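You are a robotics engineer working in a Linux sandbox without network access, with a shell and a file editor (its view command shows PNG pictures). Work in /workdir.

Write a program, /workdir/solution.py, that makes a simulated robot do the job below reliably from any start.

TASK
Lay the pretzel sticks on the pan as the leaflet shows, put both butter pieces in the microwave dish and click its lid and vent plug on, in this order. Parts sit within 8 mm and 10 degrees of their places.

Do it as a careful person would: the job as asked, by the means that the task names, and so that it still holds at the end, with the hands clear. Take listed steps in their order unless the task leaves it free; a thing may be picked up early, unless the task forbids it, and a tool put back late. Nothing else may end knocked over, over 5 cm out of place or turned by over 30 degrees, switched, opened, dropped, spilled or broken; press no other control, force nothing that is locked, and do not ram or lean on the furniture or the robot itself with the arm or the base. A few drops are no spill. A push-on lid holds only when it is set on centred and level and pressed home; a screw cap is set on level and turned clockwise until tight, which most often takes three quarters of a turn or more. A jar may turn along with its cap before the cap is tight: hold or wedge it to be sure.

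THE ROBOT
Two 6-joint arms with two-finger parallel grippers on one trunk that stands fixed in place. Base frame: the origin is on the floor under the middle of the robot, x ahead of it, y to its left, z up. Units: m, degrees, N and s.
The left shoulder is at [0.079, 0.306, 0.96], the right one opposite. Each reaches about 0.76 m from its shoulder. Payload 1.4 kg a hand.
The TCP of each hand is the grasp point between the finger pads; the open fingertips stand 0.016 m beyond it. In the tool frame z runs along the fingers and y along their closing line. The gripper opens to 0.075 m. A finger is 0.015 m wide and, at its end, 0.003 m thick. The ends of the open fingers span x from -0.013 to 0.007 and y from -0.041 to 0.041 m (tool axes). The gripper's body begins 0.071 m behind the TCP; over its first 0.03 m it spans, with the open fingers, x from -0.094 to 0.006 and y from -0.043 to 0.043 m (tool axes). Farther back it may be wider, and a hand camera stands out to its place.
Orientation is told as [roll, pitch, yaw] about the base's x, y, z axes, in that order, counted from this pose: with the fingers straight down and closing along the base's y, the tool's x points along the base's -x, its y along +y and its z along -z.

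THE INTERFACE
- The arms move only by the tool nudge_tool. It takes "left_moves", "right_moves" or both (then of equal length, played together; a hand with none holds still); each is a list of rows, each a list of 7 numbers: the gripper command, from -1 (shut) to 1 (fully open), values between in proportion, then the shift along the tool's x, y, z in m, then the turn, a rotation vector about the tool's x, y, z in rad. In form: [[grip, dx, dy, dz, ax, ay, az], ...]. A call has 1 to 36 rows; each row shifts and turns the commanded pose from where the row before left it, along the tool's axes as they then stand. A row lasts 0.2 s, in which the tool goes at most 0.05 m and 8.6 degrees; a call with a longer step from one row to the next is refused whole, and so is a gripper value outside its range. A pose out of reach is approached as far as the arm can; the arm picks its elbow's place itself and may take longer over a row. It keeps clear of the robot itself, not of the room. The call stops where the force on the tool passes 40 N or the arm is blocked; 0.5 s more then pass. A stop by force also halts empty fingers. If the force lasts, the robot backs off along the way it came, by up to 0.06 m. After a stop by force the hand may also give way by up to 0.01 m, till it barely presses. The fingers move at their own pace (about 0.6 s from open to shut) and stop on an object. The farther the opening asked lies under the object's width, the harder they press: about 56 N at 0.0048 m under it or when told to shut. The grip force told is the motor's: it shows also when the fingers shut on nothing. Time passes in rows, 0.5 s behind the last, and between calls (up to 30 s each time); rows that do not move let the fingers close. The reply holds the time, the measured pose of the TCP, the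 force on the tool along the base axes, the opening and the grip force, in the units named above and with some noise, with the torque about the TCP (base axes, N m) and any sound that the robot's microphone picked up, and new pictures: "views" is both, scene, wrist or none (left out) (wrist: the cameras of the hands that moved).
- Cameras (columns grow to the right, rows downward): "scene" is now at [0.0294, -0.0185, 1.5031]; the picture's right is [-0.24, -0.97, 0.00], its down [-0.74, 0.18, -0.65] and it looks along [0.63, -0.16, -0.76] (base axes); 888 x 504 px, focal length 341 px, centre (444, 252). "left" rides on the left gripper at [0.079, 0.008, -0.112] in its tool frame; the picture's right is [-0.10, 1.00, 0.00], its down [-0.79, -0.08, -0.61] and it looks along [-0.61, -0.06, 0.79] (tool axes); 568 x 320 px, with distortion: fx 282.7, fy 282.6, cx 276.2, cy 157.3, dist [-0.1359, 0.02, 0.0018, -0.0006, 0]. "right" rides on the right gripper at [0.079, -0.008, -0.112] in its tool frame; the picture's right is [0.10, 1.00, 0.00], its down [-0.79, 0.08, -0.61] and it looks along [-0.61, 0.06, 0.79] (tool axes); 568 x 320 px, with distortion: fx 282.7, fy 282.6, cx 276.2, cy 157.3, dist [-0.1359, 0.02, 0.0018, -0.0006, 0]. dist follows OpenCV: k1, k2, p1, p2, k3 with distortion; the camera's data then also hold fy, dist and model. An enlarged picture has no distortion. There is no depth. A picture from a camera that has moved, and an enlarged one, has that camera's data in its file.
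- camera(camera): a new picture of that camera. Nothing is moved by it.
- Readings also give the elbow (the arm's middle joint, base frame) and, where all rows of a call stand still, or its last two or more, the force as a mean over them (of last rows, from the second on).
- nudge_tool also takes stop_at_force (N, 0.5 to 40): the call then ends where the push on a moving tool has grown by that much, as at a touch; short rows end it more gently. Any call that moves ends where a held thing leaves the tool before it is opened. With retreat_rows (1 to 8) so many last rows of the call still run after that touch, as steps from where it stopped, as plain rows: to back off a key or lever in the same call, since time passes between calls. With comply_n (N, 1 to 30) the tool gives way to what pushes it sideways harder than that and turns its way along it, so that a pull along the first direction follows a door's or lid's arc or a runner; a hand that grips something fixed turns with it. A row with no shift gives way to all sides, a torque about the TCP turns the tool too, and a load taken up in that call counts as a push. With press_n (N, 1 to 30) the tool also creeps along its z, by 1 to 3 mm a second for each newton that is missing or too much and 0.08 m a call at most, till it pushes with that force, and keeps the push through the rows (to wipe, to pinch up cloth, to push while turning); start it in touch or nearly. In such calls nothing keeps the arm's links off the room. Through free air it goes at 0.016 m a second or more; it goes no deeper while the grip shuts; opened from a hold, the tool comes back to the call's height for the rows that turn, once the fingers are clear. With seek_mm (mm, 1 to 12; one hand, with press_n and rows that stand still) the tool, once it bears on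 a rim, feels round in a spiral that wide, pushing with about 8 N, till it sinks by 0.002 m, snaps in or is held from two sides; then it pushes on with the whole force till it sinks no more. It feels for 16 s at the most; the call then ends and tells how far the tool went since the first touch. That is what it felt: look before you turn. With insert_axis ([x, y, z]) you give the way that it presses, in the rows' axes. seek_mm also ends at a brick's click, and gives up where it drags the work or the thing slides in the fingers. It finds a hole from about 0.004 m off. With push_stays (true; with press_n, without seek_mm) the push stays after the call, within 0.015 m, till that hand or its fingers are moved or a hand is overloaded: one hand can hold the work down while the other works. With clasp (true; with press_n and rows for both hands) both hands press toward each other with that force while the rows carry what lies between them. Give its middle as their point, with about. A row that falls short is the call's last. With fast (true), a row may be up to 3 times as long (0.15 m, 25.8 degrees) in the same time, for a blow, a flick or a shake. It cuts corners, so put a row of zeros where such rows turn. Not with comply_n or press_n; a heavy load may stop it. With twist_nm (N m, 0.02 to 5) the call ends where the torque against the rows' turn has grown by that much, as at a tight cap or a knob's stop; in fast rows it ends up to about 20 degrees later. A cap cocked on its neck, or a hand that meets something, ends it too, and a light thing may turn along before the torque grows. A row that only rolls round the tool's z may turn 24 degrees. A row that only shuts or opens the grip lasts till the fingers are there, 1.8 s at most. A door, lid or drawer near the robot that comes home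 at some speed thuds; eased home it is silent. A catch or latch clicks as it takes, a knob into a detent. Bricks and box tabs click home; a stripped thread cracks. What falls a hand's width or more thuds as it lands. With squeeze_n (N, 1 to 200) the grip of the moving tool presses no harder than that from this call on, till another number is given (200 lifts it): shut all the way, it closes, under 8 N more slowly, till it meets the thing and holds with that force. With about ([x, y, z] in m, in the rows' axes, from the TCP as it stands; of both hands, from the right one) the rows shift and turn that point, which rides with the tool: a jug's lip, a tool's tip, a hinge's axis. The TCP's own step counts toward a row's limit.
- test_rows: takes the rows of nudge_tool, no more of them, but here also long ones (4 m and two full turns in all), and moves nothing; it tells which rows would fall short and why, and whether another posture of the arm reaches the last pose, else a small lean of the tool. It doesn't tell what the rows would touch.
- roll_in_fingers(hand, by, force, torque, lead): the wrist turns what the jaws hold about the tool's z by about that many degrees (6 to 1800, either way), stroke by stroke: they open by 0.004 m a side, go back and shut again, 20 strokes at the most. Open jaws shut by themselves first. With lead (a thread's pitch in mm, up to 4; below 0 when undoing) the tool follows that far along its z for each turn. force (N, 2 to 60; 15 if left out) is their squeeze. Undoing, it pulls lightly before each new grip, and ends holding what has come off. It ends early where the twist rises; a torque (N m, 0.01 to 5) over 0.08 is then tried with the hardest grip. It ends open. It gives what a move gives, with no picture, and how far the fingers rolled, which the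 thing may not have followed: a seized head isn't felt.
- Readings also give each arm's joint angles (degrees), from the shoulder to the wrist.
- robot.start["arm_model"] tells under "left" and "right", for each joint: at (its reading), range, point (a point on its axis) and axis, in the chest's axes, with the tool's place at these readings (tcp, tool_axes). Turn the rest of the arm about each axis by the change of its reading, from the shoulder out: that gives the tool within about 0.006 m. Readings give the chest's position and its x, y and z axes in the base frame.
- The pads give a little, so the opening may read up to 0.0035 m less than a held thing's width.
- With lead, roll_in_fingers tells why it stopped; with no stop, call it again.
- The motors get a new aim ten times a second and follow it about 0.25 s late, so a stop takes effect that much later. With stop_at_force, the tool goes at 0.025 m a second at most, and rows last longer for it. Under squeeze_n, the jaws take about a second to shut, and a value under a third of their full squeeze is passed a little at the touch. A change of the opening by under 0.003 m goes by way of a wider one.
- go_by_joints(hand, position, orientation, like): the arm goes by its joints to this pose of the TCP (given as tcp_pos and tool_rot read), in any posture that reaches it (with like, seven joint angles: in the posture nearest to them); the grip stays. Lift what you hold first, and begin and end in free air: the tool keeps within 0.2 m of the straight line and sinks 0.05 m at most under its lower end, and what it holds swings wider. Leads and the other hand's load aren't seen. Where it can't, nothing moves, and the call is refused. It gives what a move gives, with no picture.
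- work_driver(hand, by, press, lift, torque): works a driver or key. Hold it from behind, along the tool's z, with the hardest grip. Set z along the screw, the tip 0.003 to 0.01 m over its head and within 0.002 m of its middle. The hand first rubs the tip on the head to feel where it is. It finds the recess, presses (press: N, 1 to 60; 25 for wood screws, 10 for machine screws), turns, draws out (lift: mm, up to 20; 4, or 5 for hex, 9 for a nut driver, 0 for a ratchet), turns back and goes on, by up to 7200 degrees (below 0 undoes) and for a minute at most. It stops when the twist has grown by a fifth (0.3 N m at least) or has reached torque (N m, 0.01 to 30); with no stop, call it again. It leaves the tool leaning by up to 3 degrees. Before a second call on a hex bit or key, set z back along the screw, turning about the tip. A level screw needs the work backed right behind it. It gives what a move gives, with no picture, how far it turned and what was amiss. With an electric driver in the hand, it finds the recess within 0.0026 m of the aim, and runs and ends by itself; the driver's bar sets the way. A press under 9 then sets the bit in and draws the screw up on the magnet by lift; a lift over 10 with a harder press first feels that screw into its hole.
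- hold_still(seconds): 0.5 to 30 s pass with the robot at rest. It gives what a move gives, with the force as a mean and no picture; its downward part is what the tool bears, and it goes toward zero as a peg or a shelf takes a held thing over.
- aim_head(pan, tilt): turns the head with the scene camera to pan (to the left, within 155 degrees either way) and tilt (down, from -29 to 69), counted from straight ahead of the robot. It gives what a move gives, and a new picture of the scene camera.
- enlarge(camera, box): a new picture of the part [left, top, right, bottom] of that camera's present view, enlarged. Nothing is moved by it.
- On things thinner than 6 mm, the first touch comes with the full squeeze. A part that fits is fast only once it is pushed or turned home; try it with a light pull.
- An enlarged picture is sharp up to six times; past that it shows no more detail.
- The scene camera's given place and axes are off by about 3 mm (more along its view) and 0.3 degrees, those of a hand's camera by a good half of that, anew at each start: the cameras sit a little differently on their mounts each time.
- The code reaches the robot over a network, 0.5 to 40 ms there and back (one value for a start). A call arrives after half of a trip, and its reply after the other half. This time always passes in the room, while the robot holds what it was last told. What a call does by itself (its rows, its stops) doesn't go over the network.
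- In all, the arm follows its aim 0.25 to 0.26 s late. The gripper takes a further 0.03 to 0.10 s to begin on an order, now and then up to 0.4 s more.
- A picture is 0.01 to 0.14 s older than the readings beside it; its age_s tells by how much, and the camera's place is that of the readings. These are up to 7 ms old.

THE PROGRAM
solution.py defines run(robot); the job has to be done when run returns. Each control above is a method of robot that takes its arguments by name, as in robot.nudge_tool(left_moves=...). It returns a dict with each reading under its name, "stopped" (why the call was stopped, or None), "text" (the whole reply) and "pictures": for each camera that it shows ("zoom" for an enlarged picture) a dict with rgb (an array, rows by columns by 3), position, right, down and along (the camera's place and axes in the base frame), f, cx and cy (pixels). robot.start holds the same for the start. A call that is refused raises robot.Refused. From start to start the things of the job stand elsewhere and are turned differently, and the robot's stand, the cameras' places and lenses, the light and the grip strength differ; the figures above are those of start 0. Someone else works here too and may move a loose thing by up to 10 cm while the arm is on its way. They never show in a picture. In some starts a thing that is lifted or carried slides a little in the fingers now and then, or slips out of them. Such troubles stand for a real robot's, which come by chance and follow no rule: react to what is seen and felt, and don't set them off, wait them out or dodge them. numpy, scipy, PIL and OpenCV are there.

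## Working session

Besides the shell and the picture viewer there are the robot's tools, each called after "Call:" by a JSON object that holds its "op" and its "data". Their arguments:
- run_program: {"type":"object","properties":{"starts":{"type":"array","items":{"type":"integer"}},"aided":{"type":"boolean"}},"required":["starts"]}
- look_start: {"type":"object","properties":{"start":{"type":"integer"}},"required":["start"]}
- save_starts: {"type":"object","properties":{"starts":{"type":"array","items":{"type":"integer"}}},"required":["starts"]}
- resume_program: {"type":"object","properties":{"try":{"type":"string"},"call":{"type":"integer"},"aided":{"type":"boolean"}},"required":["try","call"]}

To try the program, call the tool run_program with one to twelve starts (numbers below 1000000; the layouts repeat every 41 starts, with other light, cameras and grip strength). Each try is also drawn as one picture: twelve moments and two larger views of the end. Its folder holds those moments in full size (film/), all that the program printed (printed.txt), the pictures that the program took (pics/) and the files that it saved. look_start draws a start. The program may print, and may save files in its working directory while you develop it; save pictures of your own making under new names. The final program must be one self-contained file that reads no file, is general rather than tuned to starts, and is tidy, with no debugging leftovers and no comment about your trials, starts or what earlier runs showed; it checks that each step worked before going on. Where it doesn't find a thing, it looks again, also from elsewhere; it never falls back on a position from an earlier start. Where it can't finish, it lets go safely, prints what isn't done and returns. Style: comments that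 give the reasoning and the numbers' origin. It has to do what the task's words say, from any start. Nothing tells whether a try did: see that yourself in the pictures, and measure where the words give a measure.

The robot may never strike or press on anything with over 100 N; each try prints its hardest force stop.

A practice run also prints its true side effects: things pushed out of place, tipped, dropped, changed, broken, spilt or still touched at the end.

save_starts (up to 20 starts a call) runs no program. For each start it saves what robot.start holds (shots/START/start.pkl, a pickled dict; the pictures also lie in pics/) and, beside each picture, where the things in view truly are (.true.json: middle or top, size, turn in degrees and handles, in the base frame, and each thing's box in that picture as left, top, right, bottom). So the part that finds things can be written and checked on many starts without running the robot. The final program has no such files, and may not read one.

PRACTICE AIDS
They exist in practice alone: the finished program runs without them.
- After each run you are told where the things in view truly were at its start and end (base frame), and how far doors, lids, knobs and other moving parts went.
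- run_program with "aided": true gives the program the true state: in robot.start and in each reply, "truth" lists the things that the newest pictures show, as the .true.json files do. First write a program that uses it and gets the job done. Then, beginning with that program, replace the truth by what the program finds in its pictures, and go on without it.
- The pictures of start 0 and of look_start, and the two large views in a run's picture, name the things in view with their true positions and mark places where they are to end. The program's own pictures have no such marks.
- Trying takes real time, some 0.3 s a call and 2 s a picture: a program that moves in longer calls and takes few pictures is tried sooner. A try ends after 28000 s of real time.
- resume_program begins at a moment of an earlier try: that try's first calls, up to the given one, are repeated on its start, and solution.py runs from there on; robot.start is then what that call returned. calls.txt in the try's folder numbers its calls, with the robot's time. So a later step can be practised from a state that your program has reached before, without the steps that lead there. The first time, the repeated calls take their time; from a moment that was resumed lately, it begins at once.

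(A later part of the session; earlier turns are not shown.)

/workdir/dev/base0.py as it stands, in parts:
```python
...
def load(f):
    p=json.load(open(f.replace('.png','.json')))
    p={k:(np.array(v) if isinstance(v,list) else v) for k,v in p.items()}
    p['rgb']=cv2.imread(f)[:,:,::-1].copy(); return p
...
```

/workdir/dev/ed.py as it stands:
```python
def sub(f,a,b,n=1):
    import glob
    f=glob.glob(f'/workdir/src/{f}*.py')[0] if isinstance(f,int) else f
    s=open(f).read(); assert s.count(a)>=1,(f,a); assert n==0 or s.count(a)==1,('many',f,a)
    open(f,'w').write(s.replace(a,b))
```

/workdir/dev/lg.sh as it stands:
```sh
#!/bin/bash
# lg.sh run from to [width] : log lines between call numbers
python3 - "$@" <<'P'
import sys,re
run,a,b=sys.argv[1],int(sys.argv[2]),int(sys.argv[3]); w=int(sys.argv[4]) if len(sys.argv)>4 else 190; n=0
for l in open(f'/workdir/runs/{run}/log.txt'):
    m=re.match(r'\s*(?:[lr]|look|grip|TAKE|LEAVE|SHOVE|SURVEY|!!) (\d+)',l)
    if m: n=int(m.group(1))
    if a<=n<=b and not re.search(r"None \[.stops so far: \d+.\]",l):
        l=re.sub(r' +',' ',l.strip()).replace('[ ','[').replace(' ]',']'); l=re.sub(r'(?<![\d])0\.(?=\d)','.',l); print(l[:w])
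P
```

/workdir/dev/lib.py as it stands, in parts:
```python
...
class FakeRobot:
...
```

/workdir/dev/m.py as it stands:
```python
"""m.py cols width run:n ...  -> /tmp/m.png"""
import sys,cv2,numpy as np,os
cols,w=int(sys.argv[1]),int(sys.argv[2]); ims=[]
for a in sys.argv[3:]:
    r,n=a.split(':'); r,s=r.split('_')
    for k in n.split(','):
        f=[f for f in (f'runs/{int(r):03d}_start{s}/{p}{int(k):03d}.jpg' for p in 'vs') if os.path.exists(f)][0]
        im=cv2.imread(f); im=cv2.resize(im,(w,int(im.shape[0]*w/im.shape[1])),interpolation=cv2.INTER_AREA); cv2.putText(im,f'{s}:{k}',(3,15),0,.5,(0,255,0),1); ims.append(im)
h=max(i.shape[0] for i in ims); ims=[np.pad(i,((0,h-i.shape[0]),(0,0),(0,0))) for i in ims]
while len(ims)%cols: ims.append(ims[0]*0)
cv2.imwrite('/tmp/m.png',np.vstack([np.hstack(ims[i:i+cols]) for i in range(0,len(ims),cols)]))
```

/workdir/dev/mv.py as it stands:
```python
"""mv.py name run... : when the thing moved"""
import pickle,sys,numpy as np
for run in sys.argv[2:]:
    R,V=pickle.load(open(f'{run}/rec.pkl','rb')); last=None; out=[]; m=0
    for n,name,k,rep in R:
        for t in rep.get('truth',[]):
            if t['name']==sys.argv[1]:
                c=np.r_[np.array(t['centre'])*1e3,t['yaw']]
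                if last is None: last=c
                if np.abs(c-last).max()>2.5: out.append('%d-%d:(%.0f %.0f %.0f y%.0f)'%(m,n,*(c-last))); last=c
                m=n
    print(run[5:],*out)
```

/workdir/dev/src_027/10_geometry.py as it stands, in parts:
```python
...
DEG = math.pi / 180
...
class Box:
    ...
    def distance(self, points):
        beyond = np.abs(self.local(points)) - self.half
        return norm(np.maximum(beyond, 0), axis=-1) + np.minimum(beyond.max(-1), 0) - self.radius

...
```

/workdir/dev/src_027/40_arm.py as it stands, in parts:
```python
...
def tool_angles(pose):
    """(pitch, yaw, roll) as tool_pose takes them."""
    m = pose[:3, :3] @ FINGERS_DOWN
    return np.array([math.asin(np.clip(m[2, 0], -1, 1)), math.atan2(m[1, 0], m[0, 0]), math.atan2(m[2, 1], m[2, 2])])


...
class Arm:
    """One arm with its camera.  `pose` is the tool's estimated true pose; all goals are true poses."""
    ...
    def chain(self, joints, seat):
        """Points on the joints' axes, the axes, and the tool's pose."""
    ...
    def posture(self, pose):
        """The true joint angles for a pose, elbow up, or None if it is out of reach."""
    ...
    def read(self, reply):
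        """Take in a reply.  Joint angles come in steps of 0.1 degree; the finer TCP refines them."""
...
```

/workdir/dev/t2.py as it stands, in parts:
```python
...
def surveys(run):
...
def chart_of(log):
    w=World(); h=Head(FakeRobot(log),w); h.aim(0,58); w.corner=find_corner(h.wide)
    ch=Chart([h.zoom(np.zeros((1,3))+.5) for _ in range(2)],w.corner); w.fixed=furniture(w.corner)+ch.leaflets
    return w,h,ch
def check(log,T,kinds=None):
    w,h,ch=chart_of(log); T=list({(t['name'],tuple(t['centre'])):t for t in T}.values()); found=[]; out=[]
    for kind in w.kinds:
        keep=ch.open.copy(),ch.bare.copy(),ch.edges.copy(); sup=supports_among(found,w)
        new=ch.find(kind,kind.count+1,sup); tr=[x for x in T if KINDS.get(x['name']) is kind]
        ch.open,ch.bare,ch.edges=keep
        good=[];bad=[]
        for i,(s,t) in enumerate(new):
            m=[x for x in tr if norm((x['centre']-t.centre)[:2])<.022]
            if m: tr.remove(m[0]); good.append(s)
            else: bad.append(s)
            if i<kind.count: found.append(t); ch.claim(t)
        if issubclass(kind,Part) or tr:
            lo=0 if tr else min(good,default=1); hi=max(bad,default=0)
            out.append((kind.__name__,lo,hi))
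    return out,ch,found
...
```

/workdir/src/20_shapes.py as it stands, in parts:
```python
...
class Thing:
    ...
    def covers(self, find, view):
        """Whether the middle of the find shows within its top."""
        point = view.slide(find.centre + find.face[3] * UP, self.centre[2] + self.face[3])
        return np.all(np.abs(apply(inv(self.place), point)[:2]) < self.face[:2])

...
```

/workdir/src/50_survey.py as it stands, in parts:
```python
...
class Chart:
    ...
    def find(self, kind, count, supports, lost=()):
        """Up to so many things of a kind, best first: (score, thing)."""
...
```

```bash
cd /workdir; sed -i 's/if issubclass(kind,Part) or tr:/if issubclass(kind,(Part,Dish,Pan)) or tr:/' dev/t2.py; ls -d runs/*/survey.pkl | wc -l; R=($(ls runs/*/survey.pkl | xargs -n1 dirname)); N=${#R[@]}; (python3 dev/t2.py ${R[@]:0:$((N/2))} > /tmp/a1.txt & python3 dev/t2.py ${R[@]:$((N/2))} > /tmp/a2.txt; wait); cat /tmp/a1.txt /tmp/a2.txt | cut -c5-
```

```text
10
start0 0 Pa 77/19 Di 34/10 Li 54/0 Wh 36/13 Ha 40/0 Sa 32/7 Ry 27/0 Pl 45/0
start11 0 Pa 38/22 Di 23/14 Li 57/0 Wh 32/5 Ha 27/0 Sa 21/4 Ry 28/0 Pl 38/3
start14 0 Pa 69/19 Di 34/18 Li 69/0 Wh 42/12 Ha 60/0 Sa 17/5 Ry 16/0 Pl 39/0
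start17 0 Pa 67/33 Di 25/12 Li 46/0 Wh 44/9 Ha 41/0 Sa 29/6 Ry 25/0 Pl 52/0
start25 0 Pa 74/34 Di 44/16 Li 73/0 Wh 50/9 Ha 60/0 Sa 26/6 Ry 21/0 Pl 7/0!!
start28 0 Pa 62/34 Di 39/20 Li 53/0 Wh 57/5 Ha 47/0 Sa 28/9 Ry 12/0 Pl 49/4
start30 0 Pa 77/32 Di 42/18 Li 72/0 Wh 43/3 Ha 33/0 Sa 30/0 Ry 28/0 Pl 40/0
start32 0 Pa 61/32 Di 26/7 Li 59/0 Wh 39/8 Ha 55/0 Sa 16/0 Ry 20/0 Pl 17/0
start34 0 Pa 57/28 Di 16/9 Li 49/0 Wh 44/8 Ha 37/0 Sa 13/4 Ry 17/0 Pl 28/0
start5 0 Pa 74/37 Di 36/15 Li 64/0 Wh 51/12 Ha 55/3 Sa 15/7 Ry 25/7 Pl 43/0
```

```bash
cd /workdir; python3 - <<'E'
exec(open('/workdir/dev/ed.py').read())
sub('/workdir/dev/t2.py',"new=ch.find(kind,kind.count+1,sup)","new=ch.find(kind,kind.count+(1 if issubclass(kind,Part) else 4),sup)")
sub('/workdir/dev/t2.py',"            else: bad.append(s)","            elif issubclass(kind,Part) or i==0 or not new[0][1].covers(t,h.wide): bad.append(s)")
E
R=($(ls runs/*/survey.pkl | xargs -n1 dirname)); (python3 dev/t2.py ${R[@]} > /tmp/a1.txt & python3 dev/t2.py -a runs/027_start46 | tail -12 | awk 'NR%2' > /tmp/a2.txt; wait); cat /tmp/a1.txt /tmp/a2.txt | cut -c5-40
```

```text
start0 0 Pa 77/0 Di 34/6 Li 54/0 Wh 
start11 0 Pa 38/0 Di 23/0 Li 57/0 Wh
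start14 0 Pa 69/0 Di 34/0 Li 69/0 Wh
start17 0 Pa 67/0 Di 25/9 Li 46/0 Wh
start25 0 Pa 74/0 Di 44/0 Li 73/0 Wh
start28 0 Pa 62/0 Di 39/0 Li 53/0 Wh
start30 0 Pa 77/0 Di 42/0 Li 72/0 Wh
start32 0 Pa 61/0 Di 26/5 Li 59/0 Wh
start34 0 Pa 57/0 Di 16/6 Li 49/0 Wh
start5 0 Pa 74/0 Di 36/0 Li 64/0 Wh 
start46 293 Pa 25/3 Di 37/0 Li 0/17!
start46 316 Pa 23/0 Di 45/0 Li 76/0 
start46 328 Pa 23/0 Di 45/0 Li 76/0 
start46 340 Pa 23/0 Di 45/0 Li 76/0 
start46 352 Pa 24/3 Di 44/0 Li 76/0 
start46 364 Pa 24/0 Di 44/0 Li 76/0 
```

```bash
cd /workdir; dev/lg.sh 027_start58 80 96 170; echo; dev/lg.sh 027_start73 274 282 200;  python3 dev/mv.py "microwave dish" runs/027_start73 runs/027_start58; echo; sed -n 378,392p runs/027_start55/log.txt | cut -c1-170
```

```text
r 80 n23 (.425 .158 .805 p35 y-5 r10) miss [2.5 -.1 .7 -.1 .4 -.1] F [-3. -6.2 .6] gap 74.7
SETBACK the salted stick is not where it was expected
look 81 d [-.4 -.2 -.3 -0. .1 0.] | Pan 58/.70/.62/.7, DB 52/.77/.52/.6, ~SS 70/.20/.20/6.1, SS 30/.49/.49/1.8, RS 59/.49/.49/1.0, RS 76/.43/.43/.7, RS 49/.24/.24/.5, xSS
r 83 n2 (.427 .156 .816 p34 y-5 r10) miss [-1.3 -.5 -5.6 -.6 .3 .1] F [0. -.3 -2.5] gap 74.7
r 84 n23 (.200 -.500 .980 p10 y-25 r0) miss [-.3 -.8 -4.2 -.1 .2 .2] F [-1.3 1.7 -.6] gap 74.7
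SURVEY 86 15 salted stick (.465 .125 .750 y1 t0) s.29
TAKE 86 salted stick (.465 .125 .750 y1 t0) right cost 9.6 grasp (-.006 .000 .009 p35 y0 r0) to pan (-.041 .000 .015 y90 t0) t=450
r 87 n22 (.419 .125 .804 p35 y1 r-0) miss [1.4 -1.1 2.1 .2 .3 -.3] F [-3.1 -5.1 .2] gap 74.7
look 88 d [-0. .1 -0. -0. 0. .1] | Pan 96/.72/.66/.1, DB 64/.90/.82/1.3, xSS 76/.19/.19/2.4, SS 22/.47/.47/.3, RS 53/.56/.56/.6, RS 60/.33/.33/1.1, RS 33/.22/.22/2.5, SS 
r 89 n3 (.459 .125 .785 p35 y0 r-0) miss [-.8 .9 .5 .1 -.2 .2] F [-4. -7. .1] gap 52.7
look 90 d [-.6 .5 .2 .1 .1 .1] | Pan 67/.71/.68/.5, DB 39/.86/.72/.7, SS 40/.35/.35/4.3, SS 65/.44/.44/.3, RS 46/.51/.51/1.5, RS 76/.39/.39/1.6
r 91 n1 (.459 .125 .782 p35 y0 r-0) miss [2. -.5 1.1 -0. 0. -.2] F [-3.1 -4. 0.] gap 43.7
r 92 n1 (.459 .125 .782 p35 y0 r-0) miss [1.8 -1. .7 .1 -0. -.2] F [2.5 3.5 -.9] gap 43.7
r 93 n1 (.459 .125 .782 p35 y0 r-0) miss [1.7 -1. .5 0. -0. -.2] F [1.7 .8 -1.3] gap 43.7
r 94 n4 (.459 .125 .759 p35 y0 r-0) miss [-.2 -.4 4. -0. -0. -0.] F [-2.5 -3.9 .7] gap 43.7
r 95 n1 (.459 .125 .759 p35 y0 r-0) miss [.2 .1 2.2 .2 -.2 -0.] F [.4 -1. .4] gap 43.7
grip 96 (.02, 2) {'squeeze_n': 2.0} gap 20.8 5.0

r 274 n4 (.597 -.308 .780 p29 y0 r-0) miss [-.5 .5 -.3 .1 -0. -0.] F [-7.4 -.1 .2] gap 49.9
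look 275 d [-.4 -.1 -.4 0. .1 .1] | Pan 26/.78/.70/.8, Lid 152/.69/.66/.5, Dish 37/.97/.96/1.5
r 276 n1 (.597 -.308 .777 p29 y0 r-0) miss [1.5 -.2 1.3 -.1 -.2 0.] F [-4.2 .3 1.8] gap 49.9
r 277 n5 (.597 -.308 .754 p29 y0 r-0) miss [-.2 -.1 -.3 -.1 -0. -0.] F [-3.4 -.2 2.9] gap 49.9
grip 278 (.0, 2) {'squeeze_n': 40} gap 30.9 37.1
r 279 n3 (.597 -.309 .780 p29 y0 r-0) miss [-1.4 -.3 -2.9 -.1 .5 -.1] F [-1.1 -.7 -1.8] gap 30.9
look 280 d [-.4 .4 -.4 .1 .1 .1] | Pan 25/.89/.86/1.4, Dish 40/.96/.95/1.1, Lid 146/.72/.71/.3 | held [7.2 -.1 3.8 33.8 11.9 83.3]
LEAVE 280 lid dish (.000 .000 .049 y0 t0) pivot 0
r 281 n7 (.492 -.317 .838 p30 y-8 r-1) miss [-0. .5 .6 .2 -.4 .4] F [3.1 -.5 -1.] gap 30.9
SETBACK the dish is not where it was expected
look 282 d [-.5 .6 -.5 .1 .1 0.] | Pan 59/.64/.62/1.3, xDish 73/.43/.28/6.1, WB 76/.77/.64/1.1, HB 50/.77/.74/1.3, ~SS 39/.32/.32/4.8, RS 20/.60/.60/.3, Lid 146/.70/.69/.1 | held [0. 0. -0. 0. -.1 -0.
027_start73
027_start58 425-426:(-6 1 0 y0)

   r 360 n19 (0.200 -0.500 0.980 p10 y-25 r0) miss [-0.5  2.6 -0.4  0.5  0.2  0.1] F [-0.7  0.6 -0.6] gap 37.1 
SURVEY 362 15 pan (0.475 -0.010 0.725 y90 t0) s0.23
TAKE 362 half butter stick (0.671 -0.054 0.741 y36 t1) right cost 16.5 grasp (-0.021 0.000 0.013 p40 y0 r0) to dish (0.066 0.000 0.020 y0 t0) t=2289
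   r 363 n20 (0.616 -0.080 0.780 p40 y39 r-5) miss [ 1.8 -3.1 -0.8 -0.5  0.  -0.2] F [-6.  -2.4  1.5] gap 74.9 
   look 364 d [-0.5 -0.9 -1.2 -0.1  0.2 -0.1] | Pan 38/0.95/0.95/0.9, HB 61/0.49/0.43/3.4 
   !! 365 stopped in row 3 (right hand): the arm was blocked; the commanded pose is now the measured one ['the right forearm leant on something, up to 11 N', 'stopped in 
SETBACK the right arm stopped in row 3 (right hand): the arm was blocked; the commanded pose is now the measured one
   r 365 n3 (0.653 -0.064 0.780 p40 y39 r-5) miss [-23.1 -13.6  -2.1  -0.5   0.   -0.2] F [ 5.1  1.8 -0.3] gap 63.0 
   r 368 n20 (0.200 -0.500 0.980 p10 y-25 r0) miss [ 1.1  2.7 -0.3  0.3 -0.3  0.6] F [-1.6  3.2 -1.6] gap 49.6 
SURVEY 370 15 
TAKE 370 half butter stick (0.671 -0.054 0.741 y36 t1) right cost 20.1 grasp (-0.021 0.000 0.013 p40 y0 r0) to None (0.320 -0.026 0.741 y45 t0) t=2347
   r 371 n20 (0.616 -0.080 0.780 p40 y39 r-5) miss [ 1.9 -0.4  3.   0.1 -0.5 -0.2] F [ 0.6 -0.1  1.9] gap 74.6 
   look 372 d [-0.4 -1.  -1.  -0.1  0.1 -0.1] | Pan 37/0.95/0.95/0.8, HB 61/0.53/0.47/3.5 
   !! 373 stopped in row 3 (right hand): the arm was blocked; the commanded pose is now the measured one ['the right forearm leant on something, up to 15 N', 'stopped in 
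SETBACK the right arm stopped in row 3 (right hand): the arm was blocked; the commanded pose is now the measured one
```

```bash
cd /workdir; grep -h -o "the [a-z]* [a-z ]* \(leant\|touched\|knock\)[a-z ]*, up to [0-9]* N" runs/02[0-8]*/log.txt | sort | uniq -c; grep -l "leant" runs/0*/log.txt; sed -n 96,106p runs/027_start58/log.txt | cut -c1-230;  sed -n 393,420p runs/027_start55/log.txt | cut -c1-170; python3 dev/m.py 2 750 27_73:280,282 27_55:362,364
```

```text
      2 the right forearm leant on something, up to 11 N
      2 the right forearm leant on something, up to 12 N
      1 the right forearm leant on something, up to 15 N
      1 the right forearm leant on something, up to 18 N
      1 the right forearm leant on something, up to 19 N
      1 the right forearm leant on something, up to 20 N
      1 the right forearm leant on something, up to 21 N
      1 the right forearm leant on something, up to 22 N
      1 the right forearm leant on something, up to 23 N
      1 the right forearm leant on something, up to 24 N
      1 the right forearm leant on something, up to 25 N
      1 the right forearm leant on something, up to 26 N
      1 the right forearm leant on something, up to 27 N
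      1 the right forearm leant on something, up to 4 N
      1 the right forearm leant on something, up to 42 N
      1 the right forearm leant on something, up to 5 N
      1 the right forearm leant on something, up to 6 N
      1 the right forearm leant on something, up to 8 N
runs/015_start66/log.txt
runs/020_start55/log.txt
runs/020_start66/log.txt
runs/027_start55/log.txt
runs/027_start58/log.txt
   r 97 n3 (0.459 0.125 0.787 p35 y0 r0) miss [-1.3 -1.  -2.4 -0.  -0.   0.1] F [ 1.1 -0.5 -2.3] gap 20.8 
   look 98 d [-0.4 -0.1 -0.8 -0.   0.1  0. ] | Pan 68/0.70/0.68/1.1, DB 45/0.88/0.74/0.4, SS 39/0.34/0.34/1.9, RS 48/0.55/0.55/1.7, RS 76/0.40/0.40/1.5, SS 43/0.39/0.39/0.4 | held [-2.  -0.   1.   0.  -4.9  0.1]
LEAVE 98 salted stick pan (-0.041 0.000 0.015 y90 t0) pivot 2
   r 99 n17 (0.449 -0.165 0.821 p-1 y4 r-0) miss [ 4.1  2.5 -0.9 -0.3 -1.2  0. ] F [-4.1 -1.1 -0.8] gap 20.8 
   look 100 d [ 0.1  0.1 -0.1 -0.  -0.1  0.1] | Pan 165/0.88/0.87/0.3, Lid 71/0.78/0.75/0.5, Dish 46/0.90/0.88/0.6, DB 47/0.78/0.77/0.6, SS 70/0.40/0.40/1.5, xRS 66/0.18/0.18/3.3, SS 43/0.71/0.71/2.4 | held [ 0.2 -0.1 -0.   0.  -0
   berth c6.8 lean 0 lift 1.5 swing -36
   !! 101 stopped in row 9 (right hand): the arm was blocked (forearm on something outside); the commanded pose is now the measured one ['the right forearm leant on something, up to 42 N', 'hardest press of base, trunk or arm so f
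SETBACK the right arm stopped in row 9 (right hand): the arm was blocked (forearm on something outside); the commanded pose is now the measured one
   r 101 n8 (0.487 -0.152 0.820 p-1 y4 r-0) miss [-48.1 -15.4  26.   -3.3   9.6   0.1] F [-0.1  1.1  0.9] gap 20.8 
   !! 104 None ['hardest press of base, trunk or arm so far: 42 N']
   r 104 n23 (0.316 0.018 0.808 p35 y90 r-0) miss [-2.  -3.6 -3.6 -0.9  0.8 -0.1] F [-2.2 -2.3  0.7] gap 20.8 
   r 373 n3 (0.653 -0.064 0.780 p40 y39 r-5) miss [-26.1 -13.3   1.    0.   -0.2  -0.3] F [4.1 1.6 1.1] gap 63.7 
   r 376 n20 (0.200 -0.500 0.980 p10 y-25 r0) miss [ 1.   1.2 -2.4  0.7  0.1  0.4] F [-0.7  2.1 -1.9] gap 50.2 
SURVEY 378 15 
TAKE 378 half butter stick (0.671 -0.053 0.741 y36 t1) right cost 24.1 grasp (-0.021 0.000 0.013 p40 y0 r0) to None (0.320 -0.026 0.741 y45 t0) t=2400
   r 379 n20 (0.617 -0.080 0.780 p40 y39 r-5) miss [ 0.2 -1.7  4.2  0.2 -0.3 -0.3] F [-5.7 -2.7  0.6] gap 74.9 
   look 380 d [-0.4 -0.6 -0.6 -0.1  0.1 -0. ] | Pan 37/0.95/0.95/0.7, HB 61/0.54/0.48/2.9 
   !! 381 stopped in row 3 (right hand): the arm was blocked; the commanded pose is now the measured one ['the right forearm leant on something, up to 21 N', 'stopped in 
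SETBACK the right arm stopped in row 3 (right hand): the arm was blocked; the commanded pose is now the measured one
   r 381 n3 (0.653 -0.064 0.780 p40 y39 r-5) miss [-27.2 -14.6   3.4   0.1  -0.4  -0.3] F [ 0.8 -1.2 -0.5] gap 60.5 
   r 384 n20 (0.200 -0.500 0.980 p10 y-25 r0) miss [ 2.3  0.9 -0.4  0.2 -0.4  0.5] F [-0.9  0.6 -0.4] gap 49.6 
SURVEY 386 15 
TAKE 386 half butter stick (0.671 -0.053 0.741 y36 t1) right cost 28.2 grasp (-0.021 0.000 0.013 p40 y0 r0) to None (0.320 -0.026 0.741 y45 t0) t=2454
   r 387 n20 (0.617 -0.080 0.780 p40 y39 r-5) miss [ 2.7 -3.7  2.6 -0.  -0.2 -0.3] F [-5.  -2.4  1.1] gap 74.6 
   look 388 d [-0.3 -0.7 -0.7 -0.1  0.1 -0. ] | Pan 37/0.95/0.95/0.7, HB 61/0.54/0.49/2.9 
   !! 389 None ['the right forearm leant on something, up to 4 N']
   r 389 n3 (0.653 -0.064 0.780 p40 y39 r-5) miss [-1.2  1.6 -2.  -0.   0.1  0.2] F [-11.1  -4.1   1.6] gap 50.9 
   look 390 d [-0.2 -0.4  0.1 -0.   0.   0. ] | Pan 32/0.90/0.90/0.8, HB 61/0.56/0.54/2.8 
   r 391 n1 (0.653 -0.064 0.777 p40 y39 r-5) miss [-0.7  1.7 -0.6  0.2  0.1  0. ] F [-10.4  -5.1   0.5] gap 54.1 
   r 392 n1 (0.653 -0.064 0.777 p40 y39 r-5) miss [-1.8  1.  -1.5  0.2  0.1 -0. ] F [-0.6  1.1 -1.9] gap 49.6 
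   r 393 n1 (0.653 -0.064 0.777 p40 y39 r-5) miss [-0.6  1.1  0.8  0.2 -0.1  0. ] F [-2.9 -1.1  0.3] gap 49.6 
   r 394 n5 (0.654 -0.065 0.754 p40 y39 r-5) miss [ 2.6  3.1  4.8  0.3 -0.6  0.1] F [-2.8 -0.7  0.6] gap 49.6 
   r 395 n2 (0.654 -0.065 0.754 p40 y39 r-5) miss [-1.   0.4 -0.6 -0.   0.2  0. ] F [-6.  -2.2  0.7] gap 49.6 
   grip 396 (0.0, 2) {'squeeze_n': 7.8} gap 30.4 9.1
   r 397 n3 (0.654 -0.064 0.780 p40 y39 r-5) miss [-1.6 -1.5 -4.1 -0.2  0.7  0. ] F [-0.2 -0.6 -2.4] gap 30.4 
   look 398 d [-0.2  0.1 -0.2  0.   0.   0. ] | Pan 32/0.90/0.90/0.3, HB 31/0.59/0.54/0.9 | held [-5.9  0.2  7.2 -0.3 24.7  0.8]
LEAVE 398 half butter stick None (0.320 -0.026 0.741 y45 t0) pivot -12
   !! 399 None ['the right forearm leant on something, up to 6 N']
   r 399 n18 (0.306 -0.040 0.799 p40 y46 r-1) miss [-1.2 -3.2 -1.2 -0.3  0.4  0.3] F [-1.3 -1.9 -0.3] gap 30.4 
```

View /tmp/m.png

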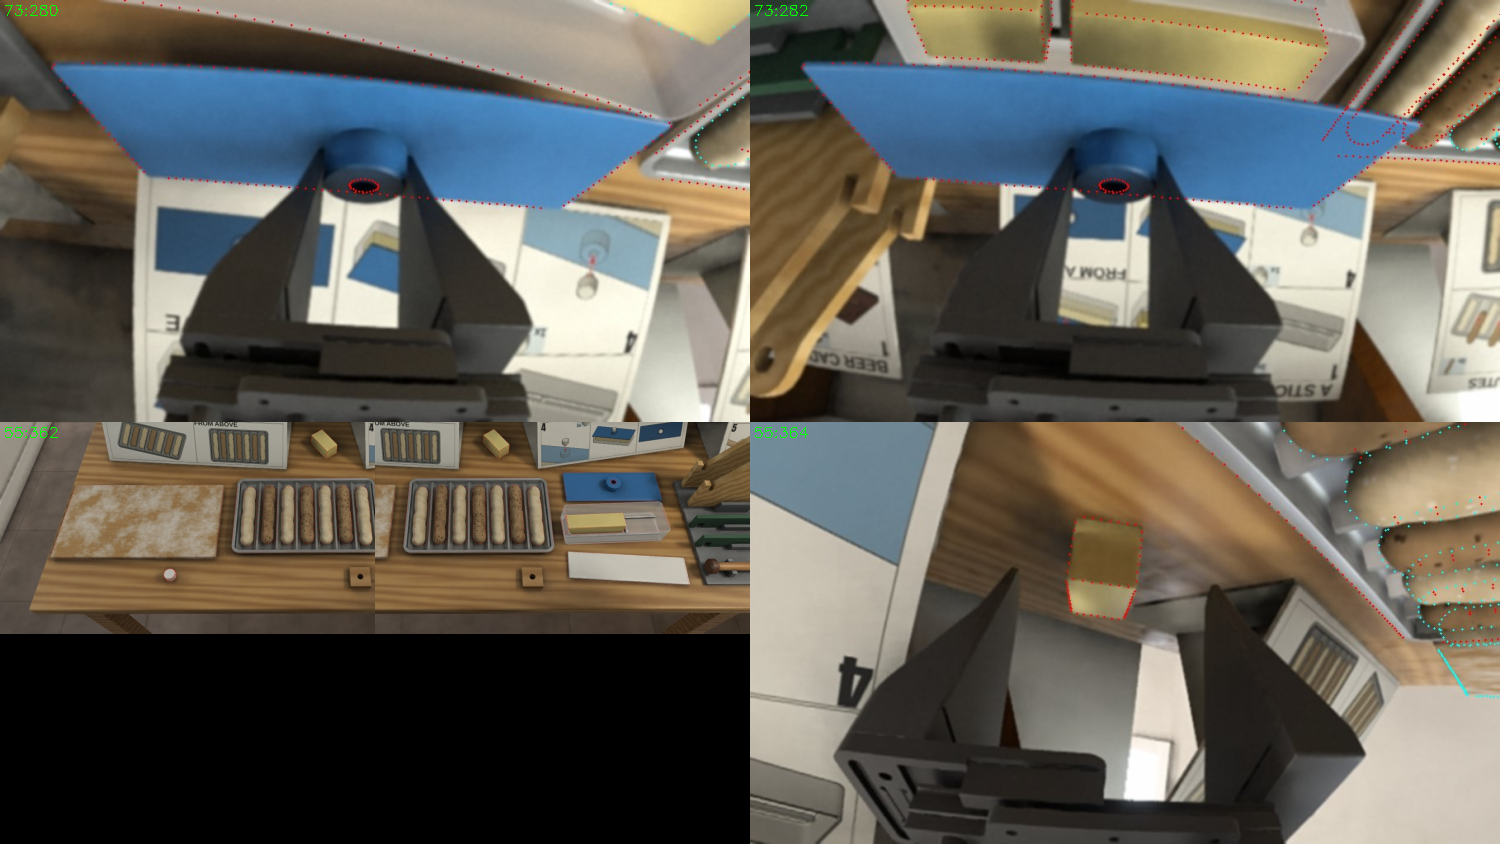

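```bash
cd /workdir; cat > /tmp/sh.py <<'E'
exec(open('/workdir/dev/t2.py').read().split("if __name__")[0])
for run in ('015_start66','020_start55','020_start66','027_start55','027_start58'):
    R,V=pickle.load(open(f'runs/{run}/rec.pkl','rb'))
    try: n,log,T=next(surveys('runs/'+run))
    except StopIteration: continue
    w,h,ch=chart_of(log()); rest=[t for t in T if t['name']=='plug rest'][0]
    true=np.array(rest['centre'][:2])+(-.058,.643)
    print(run,'corner',w.corner,'true',true)
    st=pickle.load(open('shots/0/start.pkl','rb')); arm=Arm(FakeRobot([st]),w,'right')
    for n,name,k,rep in R:
        if 'leant' in rep['text']:
            v=[v for v in V if v['n']<n and v['arm']=='right'][-1]
            r0=[r for r in R if r[0]<=v['n'] and 'right_tcp_pos' in r[3]][-1][3]
            arm.errors[:]=0; arm.read(r0); j0=arm.joints.copy(); bias=arm.posture(v['tool'])-j0
            arm.read(rep); (_, _, elbow, upper, lower, _), axes, tool = arm.chain(arm.joints+bias, arm.seat)
            pts=np.array([lower + 0.07 * arm.side * axes[4], lower, upper, 0.7 * upper + 0.3 * elbow]); rad=np.array((0.037, 0.05, 0.05, 0.06))
            sh=w.fixed[2]; edge=np.array([w.corner[0]+.332,0,1.018])
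            print('  ',n,bool(rep['stopped']),tool[:3,3],(tool_angles(tool)/DEG).round(),'gaps',((sh.distance(pts)-rad)*1e3).round(),'motor',((pts[0]-edge)[[0,2]]*1e3).round(),'upper',((pts[2]-edge)[[0,2]]*1e3).round())
E
python3 /tmp/sh.py
```

```text
Traceback (most recent call last):
  File "/tmp/sh.py", line 6, in <module>
    w,h,ch=chart_of(log()); rest=[t for t in T if t['name']=='plug rest'][0]
                                 ~~~~~~~~~~~~~~~~~~~~~~~~~~~~~~~~~~~~~~~~^^^
IndexError: list index out of range
```

```bash
cd /workdir; sed -i "s/rest=\[t for t in T if/rest=[t for t in true_things(int(run.split('start')[1])%41) if/" /tmp/sh.py; python3 /tmp/sh.py
```

```text
015_start66 corner [0.218 0.472] true [0.219 0.483]
   251 True [ 0.551 -0.081  0.783] [40. 66. -4.] gaps [ 5. 39. 28. 78.] motor [ 16. -42.] upper [-77. -17.]
020_start55 corner [0.27 0.52] true [0.269 0.533]
   279 True [ 0.627 -0.075  0.781] [39. 41. -8.] gaps [-1. 41. 38. 91.] motor [  9. -36.] upper [-85. -23.]
   284 True [ 0.609 -0.085  0.804] [40. 41. -8.] gaps [-18.  37.  57. 112.] motor [-13. -14.] upper [-107.   -3.]
   289 True [ 0.61  -0.085  0.803] [40. 41. -9.] gaps [-17.  37.  57. 112.] motor [-12. -15.] upper [-107.   -4.]
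   294 True [ 0.609 -0.083  0.803] [40. 41. -8.] gaps [-17.  37.  57. 112.] motor [-13. -15.] upper [-107.   -4.]
   299 True [ 0.609 -0.086  0.805] [40. 40. -8.] gaps [-18.  37.  59. 114.] motor [-15. -13.] upper [-109.   -2.]
   304 True [ 0.608 -0.085  0.806] [40. 40. -8.] gaps [-18.  36.  59. 114.] motor [-15. -12.] upper [-109.   -2.]
   311 True [ 0.62  -0.076  0.788] [39. 41. -8.] gaps [-7. 39. 44. 98.] motor [  2. -30.] upper [-92. -17.]
   316 True [ 0.607 -0.089  0.804] [39. 40. -8.] gaps [-17.  37.  59. 114.] motor [-14. -14.] upper [-109.   -3.]
   321 True [ 0.606 -0.088  0.805] [39. 40. -8.] gaps [-18.  37.  59. 114.] motor [-15. -13.] upper [-109.   -1.]
   328 True [ 0.613 -0.081  0.792] [38. 41. -7.] gaps [-11.  38.  48. 102.] motor [ -3. -26.] upper [-97. -12.]
   335 False [ 0.652 -0.062  0.778] [39. 42. -8.] gaps [ 3. 36. 18. 72.] motor [ 31. -40.] upper [-63. -28.]
   345 False [ 0.294 -0.055  0.79 ] [40. 45.  0.] gaps [287. 317. 343. 360.] motor [-323.  -27.] upper [-392.  -16.]
020_start66 corner [0.218 0.472] true [0.219 0.483]
   246 True [ 0.536 -0.092  0.793] [40. 66. -5.] gaps [-6. 40. 46. 96.] motor [ -2. -31.] upper [-96.  -8.]
   264 False [ 0.35  -0.435  0.837] [20. 88. -0.] gaps [105. 152. 142. 190.] motor [-140.  -20.] upper [-192.   64.]
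027_start55 corner [0.27 0.52] true [0.269 0.533]
   365 True [ 0.63  -0.078  0.778] [40. 39. -5.] gaps [ 3. 42. 36. 87.] motor [ 14. -40.] upper [-81. -28.]
   373 True [ 0.627 -0.077  0.781] [40. 39. -5.] gaps [ 0. 42. 39. 91.] motor [  9. -37.] upper [-85. -26.]
   381 True [ 0.626 -0.078  0.783] [41. 39. -5.] gaps [-2. 41. 40. 93.] motor [  8. -35.] upper [-87. -24.]
   389 False [ 0.655 -0.062  0.778] [40. 39. -5.] gaps [ 3. 35. 13. 66.] motor [ 38. -40.] upper [-56. -28.]
   399 False [ 0.293 -0.057  0.793] [40. 46. -1.] gaps [287. 317. 343. 361.] motor [-323.  -25.] upper [-393.  -12.]
027_start58 corner [0.268 0.424] true [0.269 0.433]
   101 True [ 0.438 -0.168  0.846] [-11.   4.  -3.] gaps [ 1. 40. 26. 87.] motor [-23. -30.] upper [-76.  56.]
   102 False [ 0.439 -0.167  0.845] [-10.   4.  -3.] gaps [ 1. 40. 26. 87.] motor [-23. -30.] upper [-76.  55.]
   103 False [ 0.438 -0.167  0.846] [-10.   4.  -3.] gaps [ 1. 41. 26. 87.] motor [-24. -30.] upper [-76.  56.]
```

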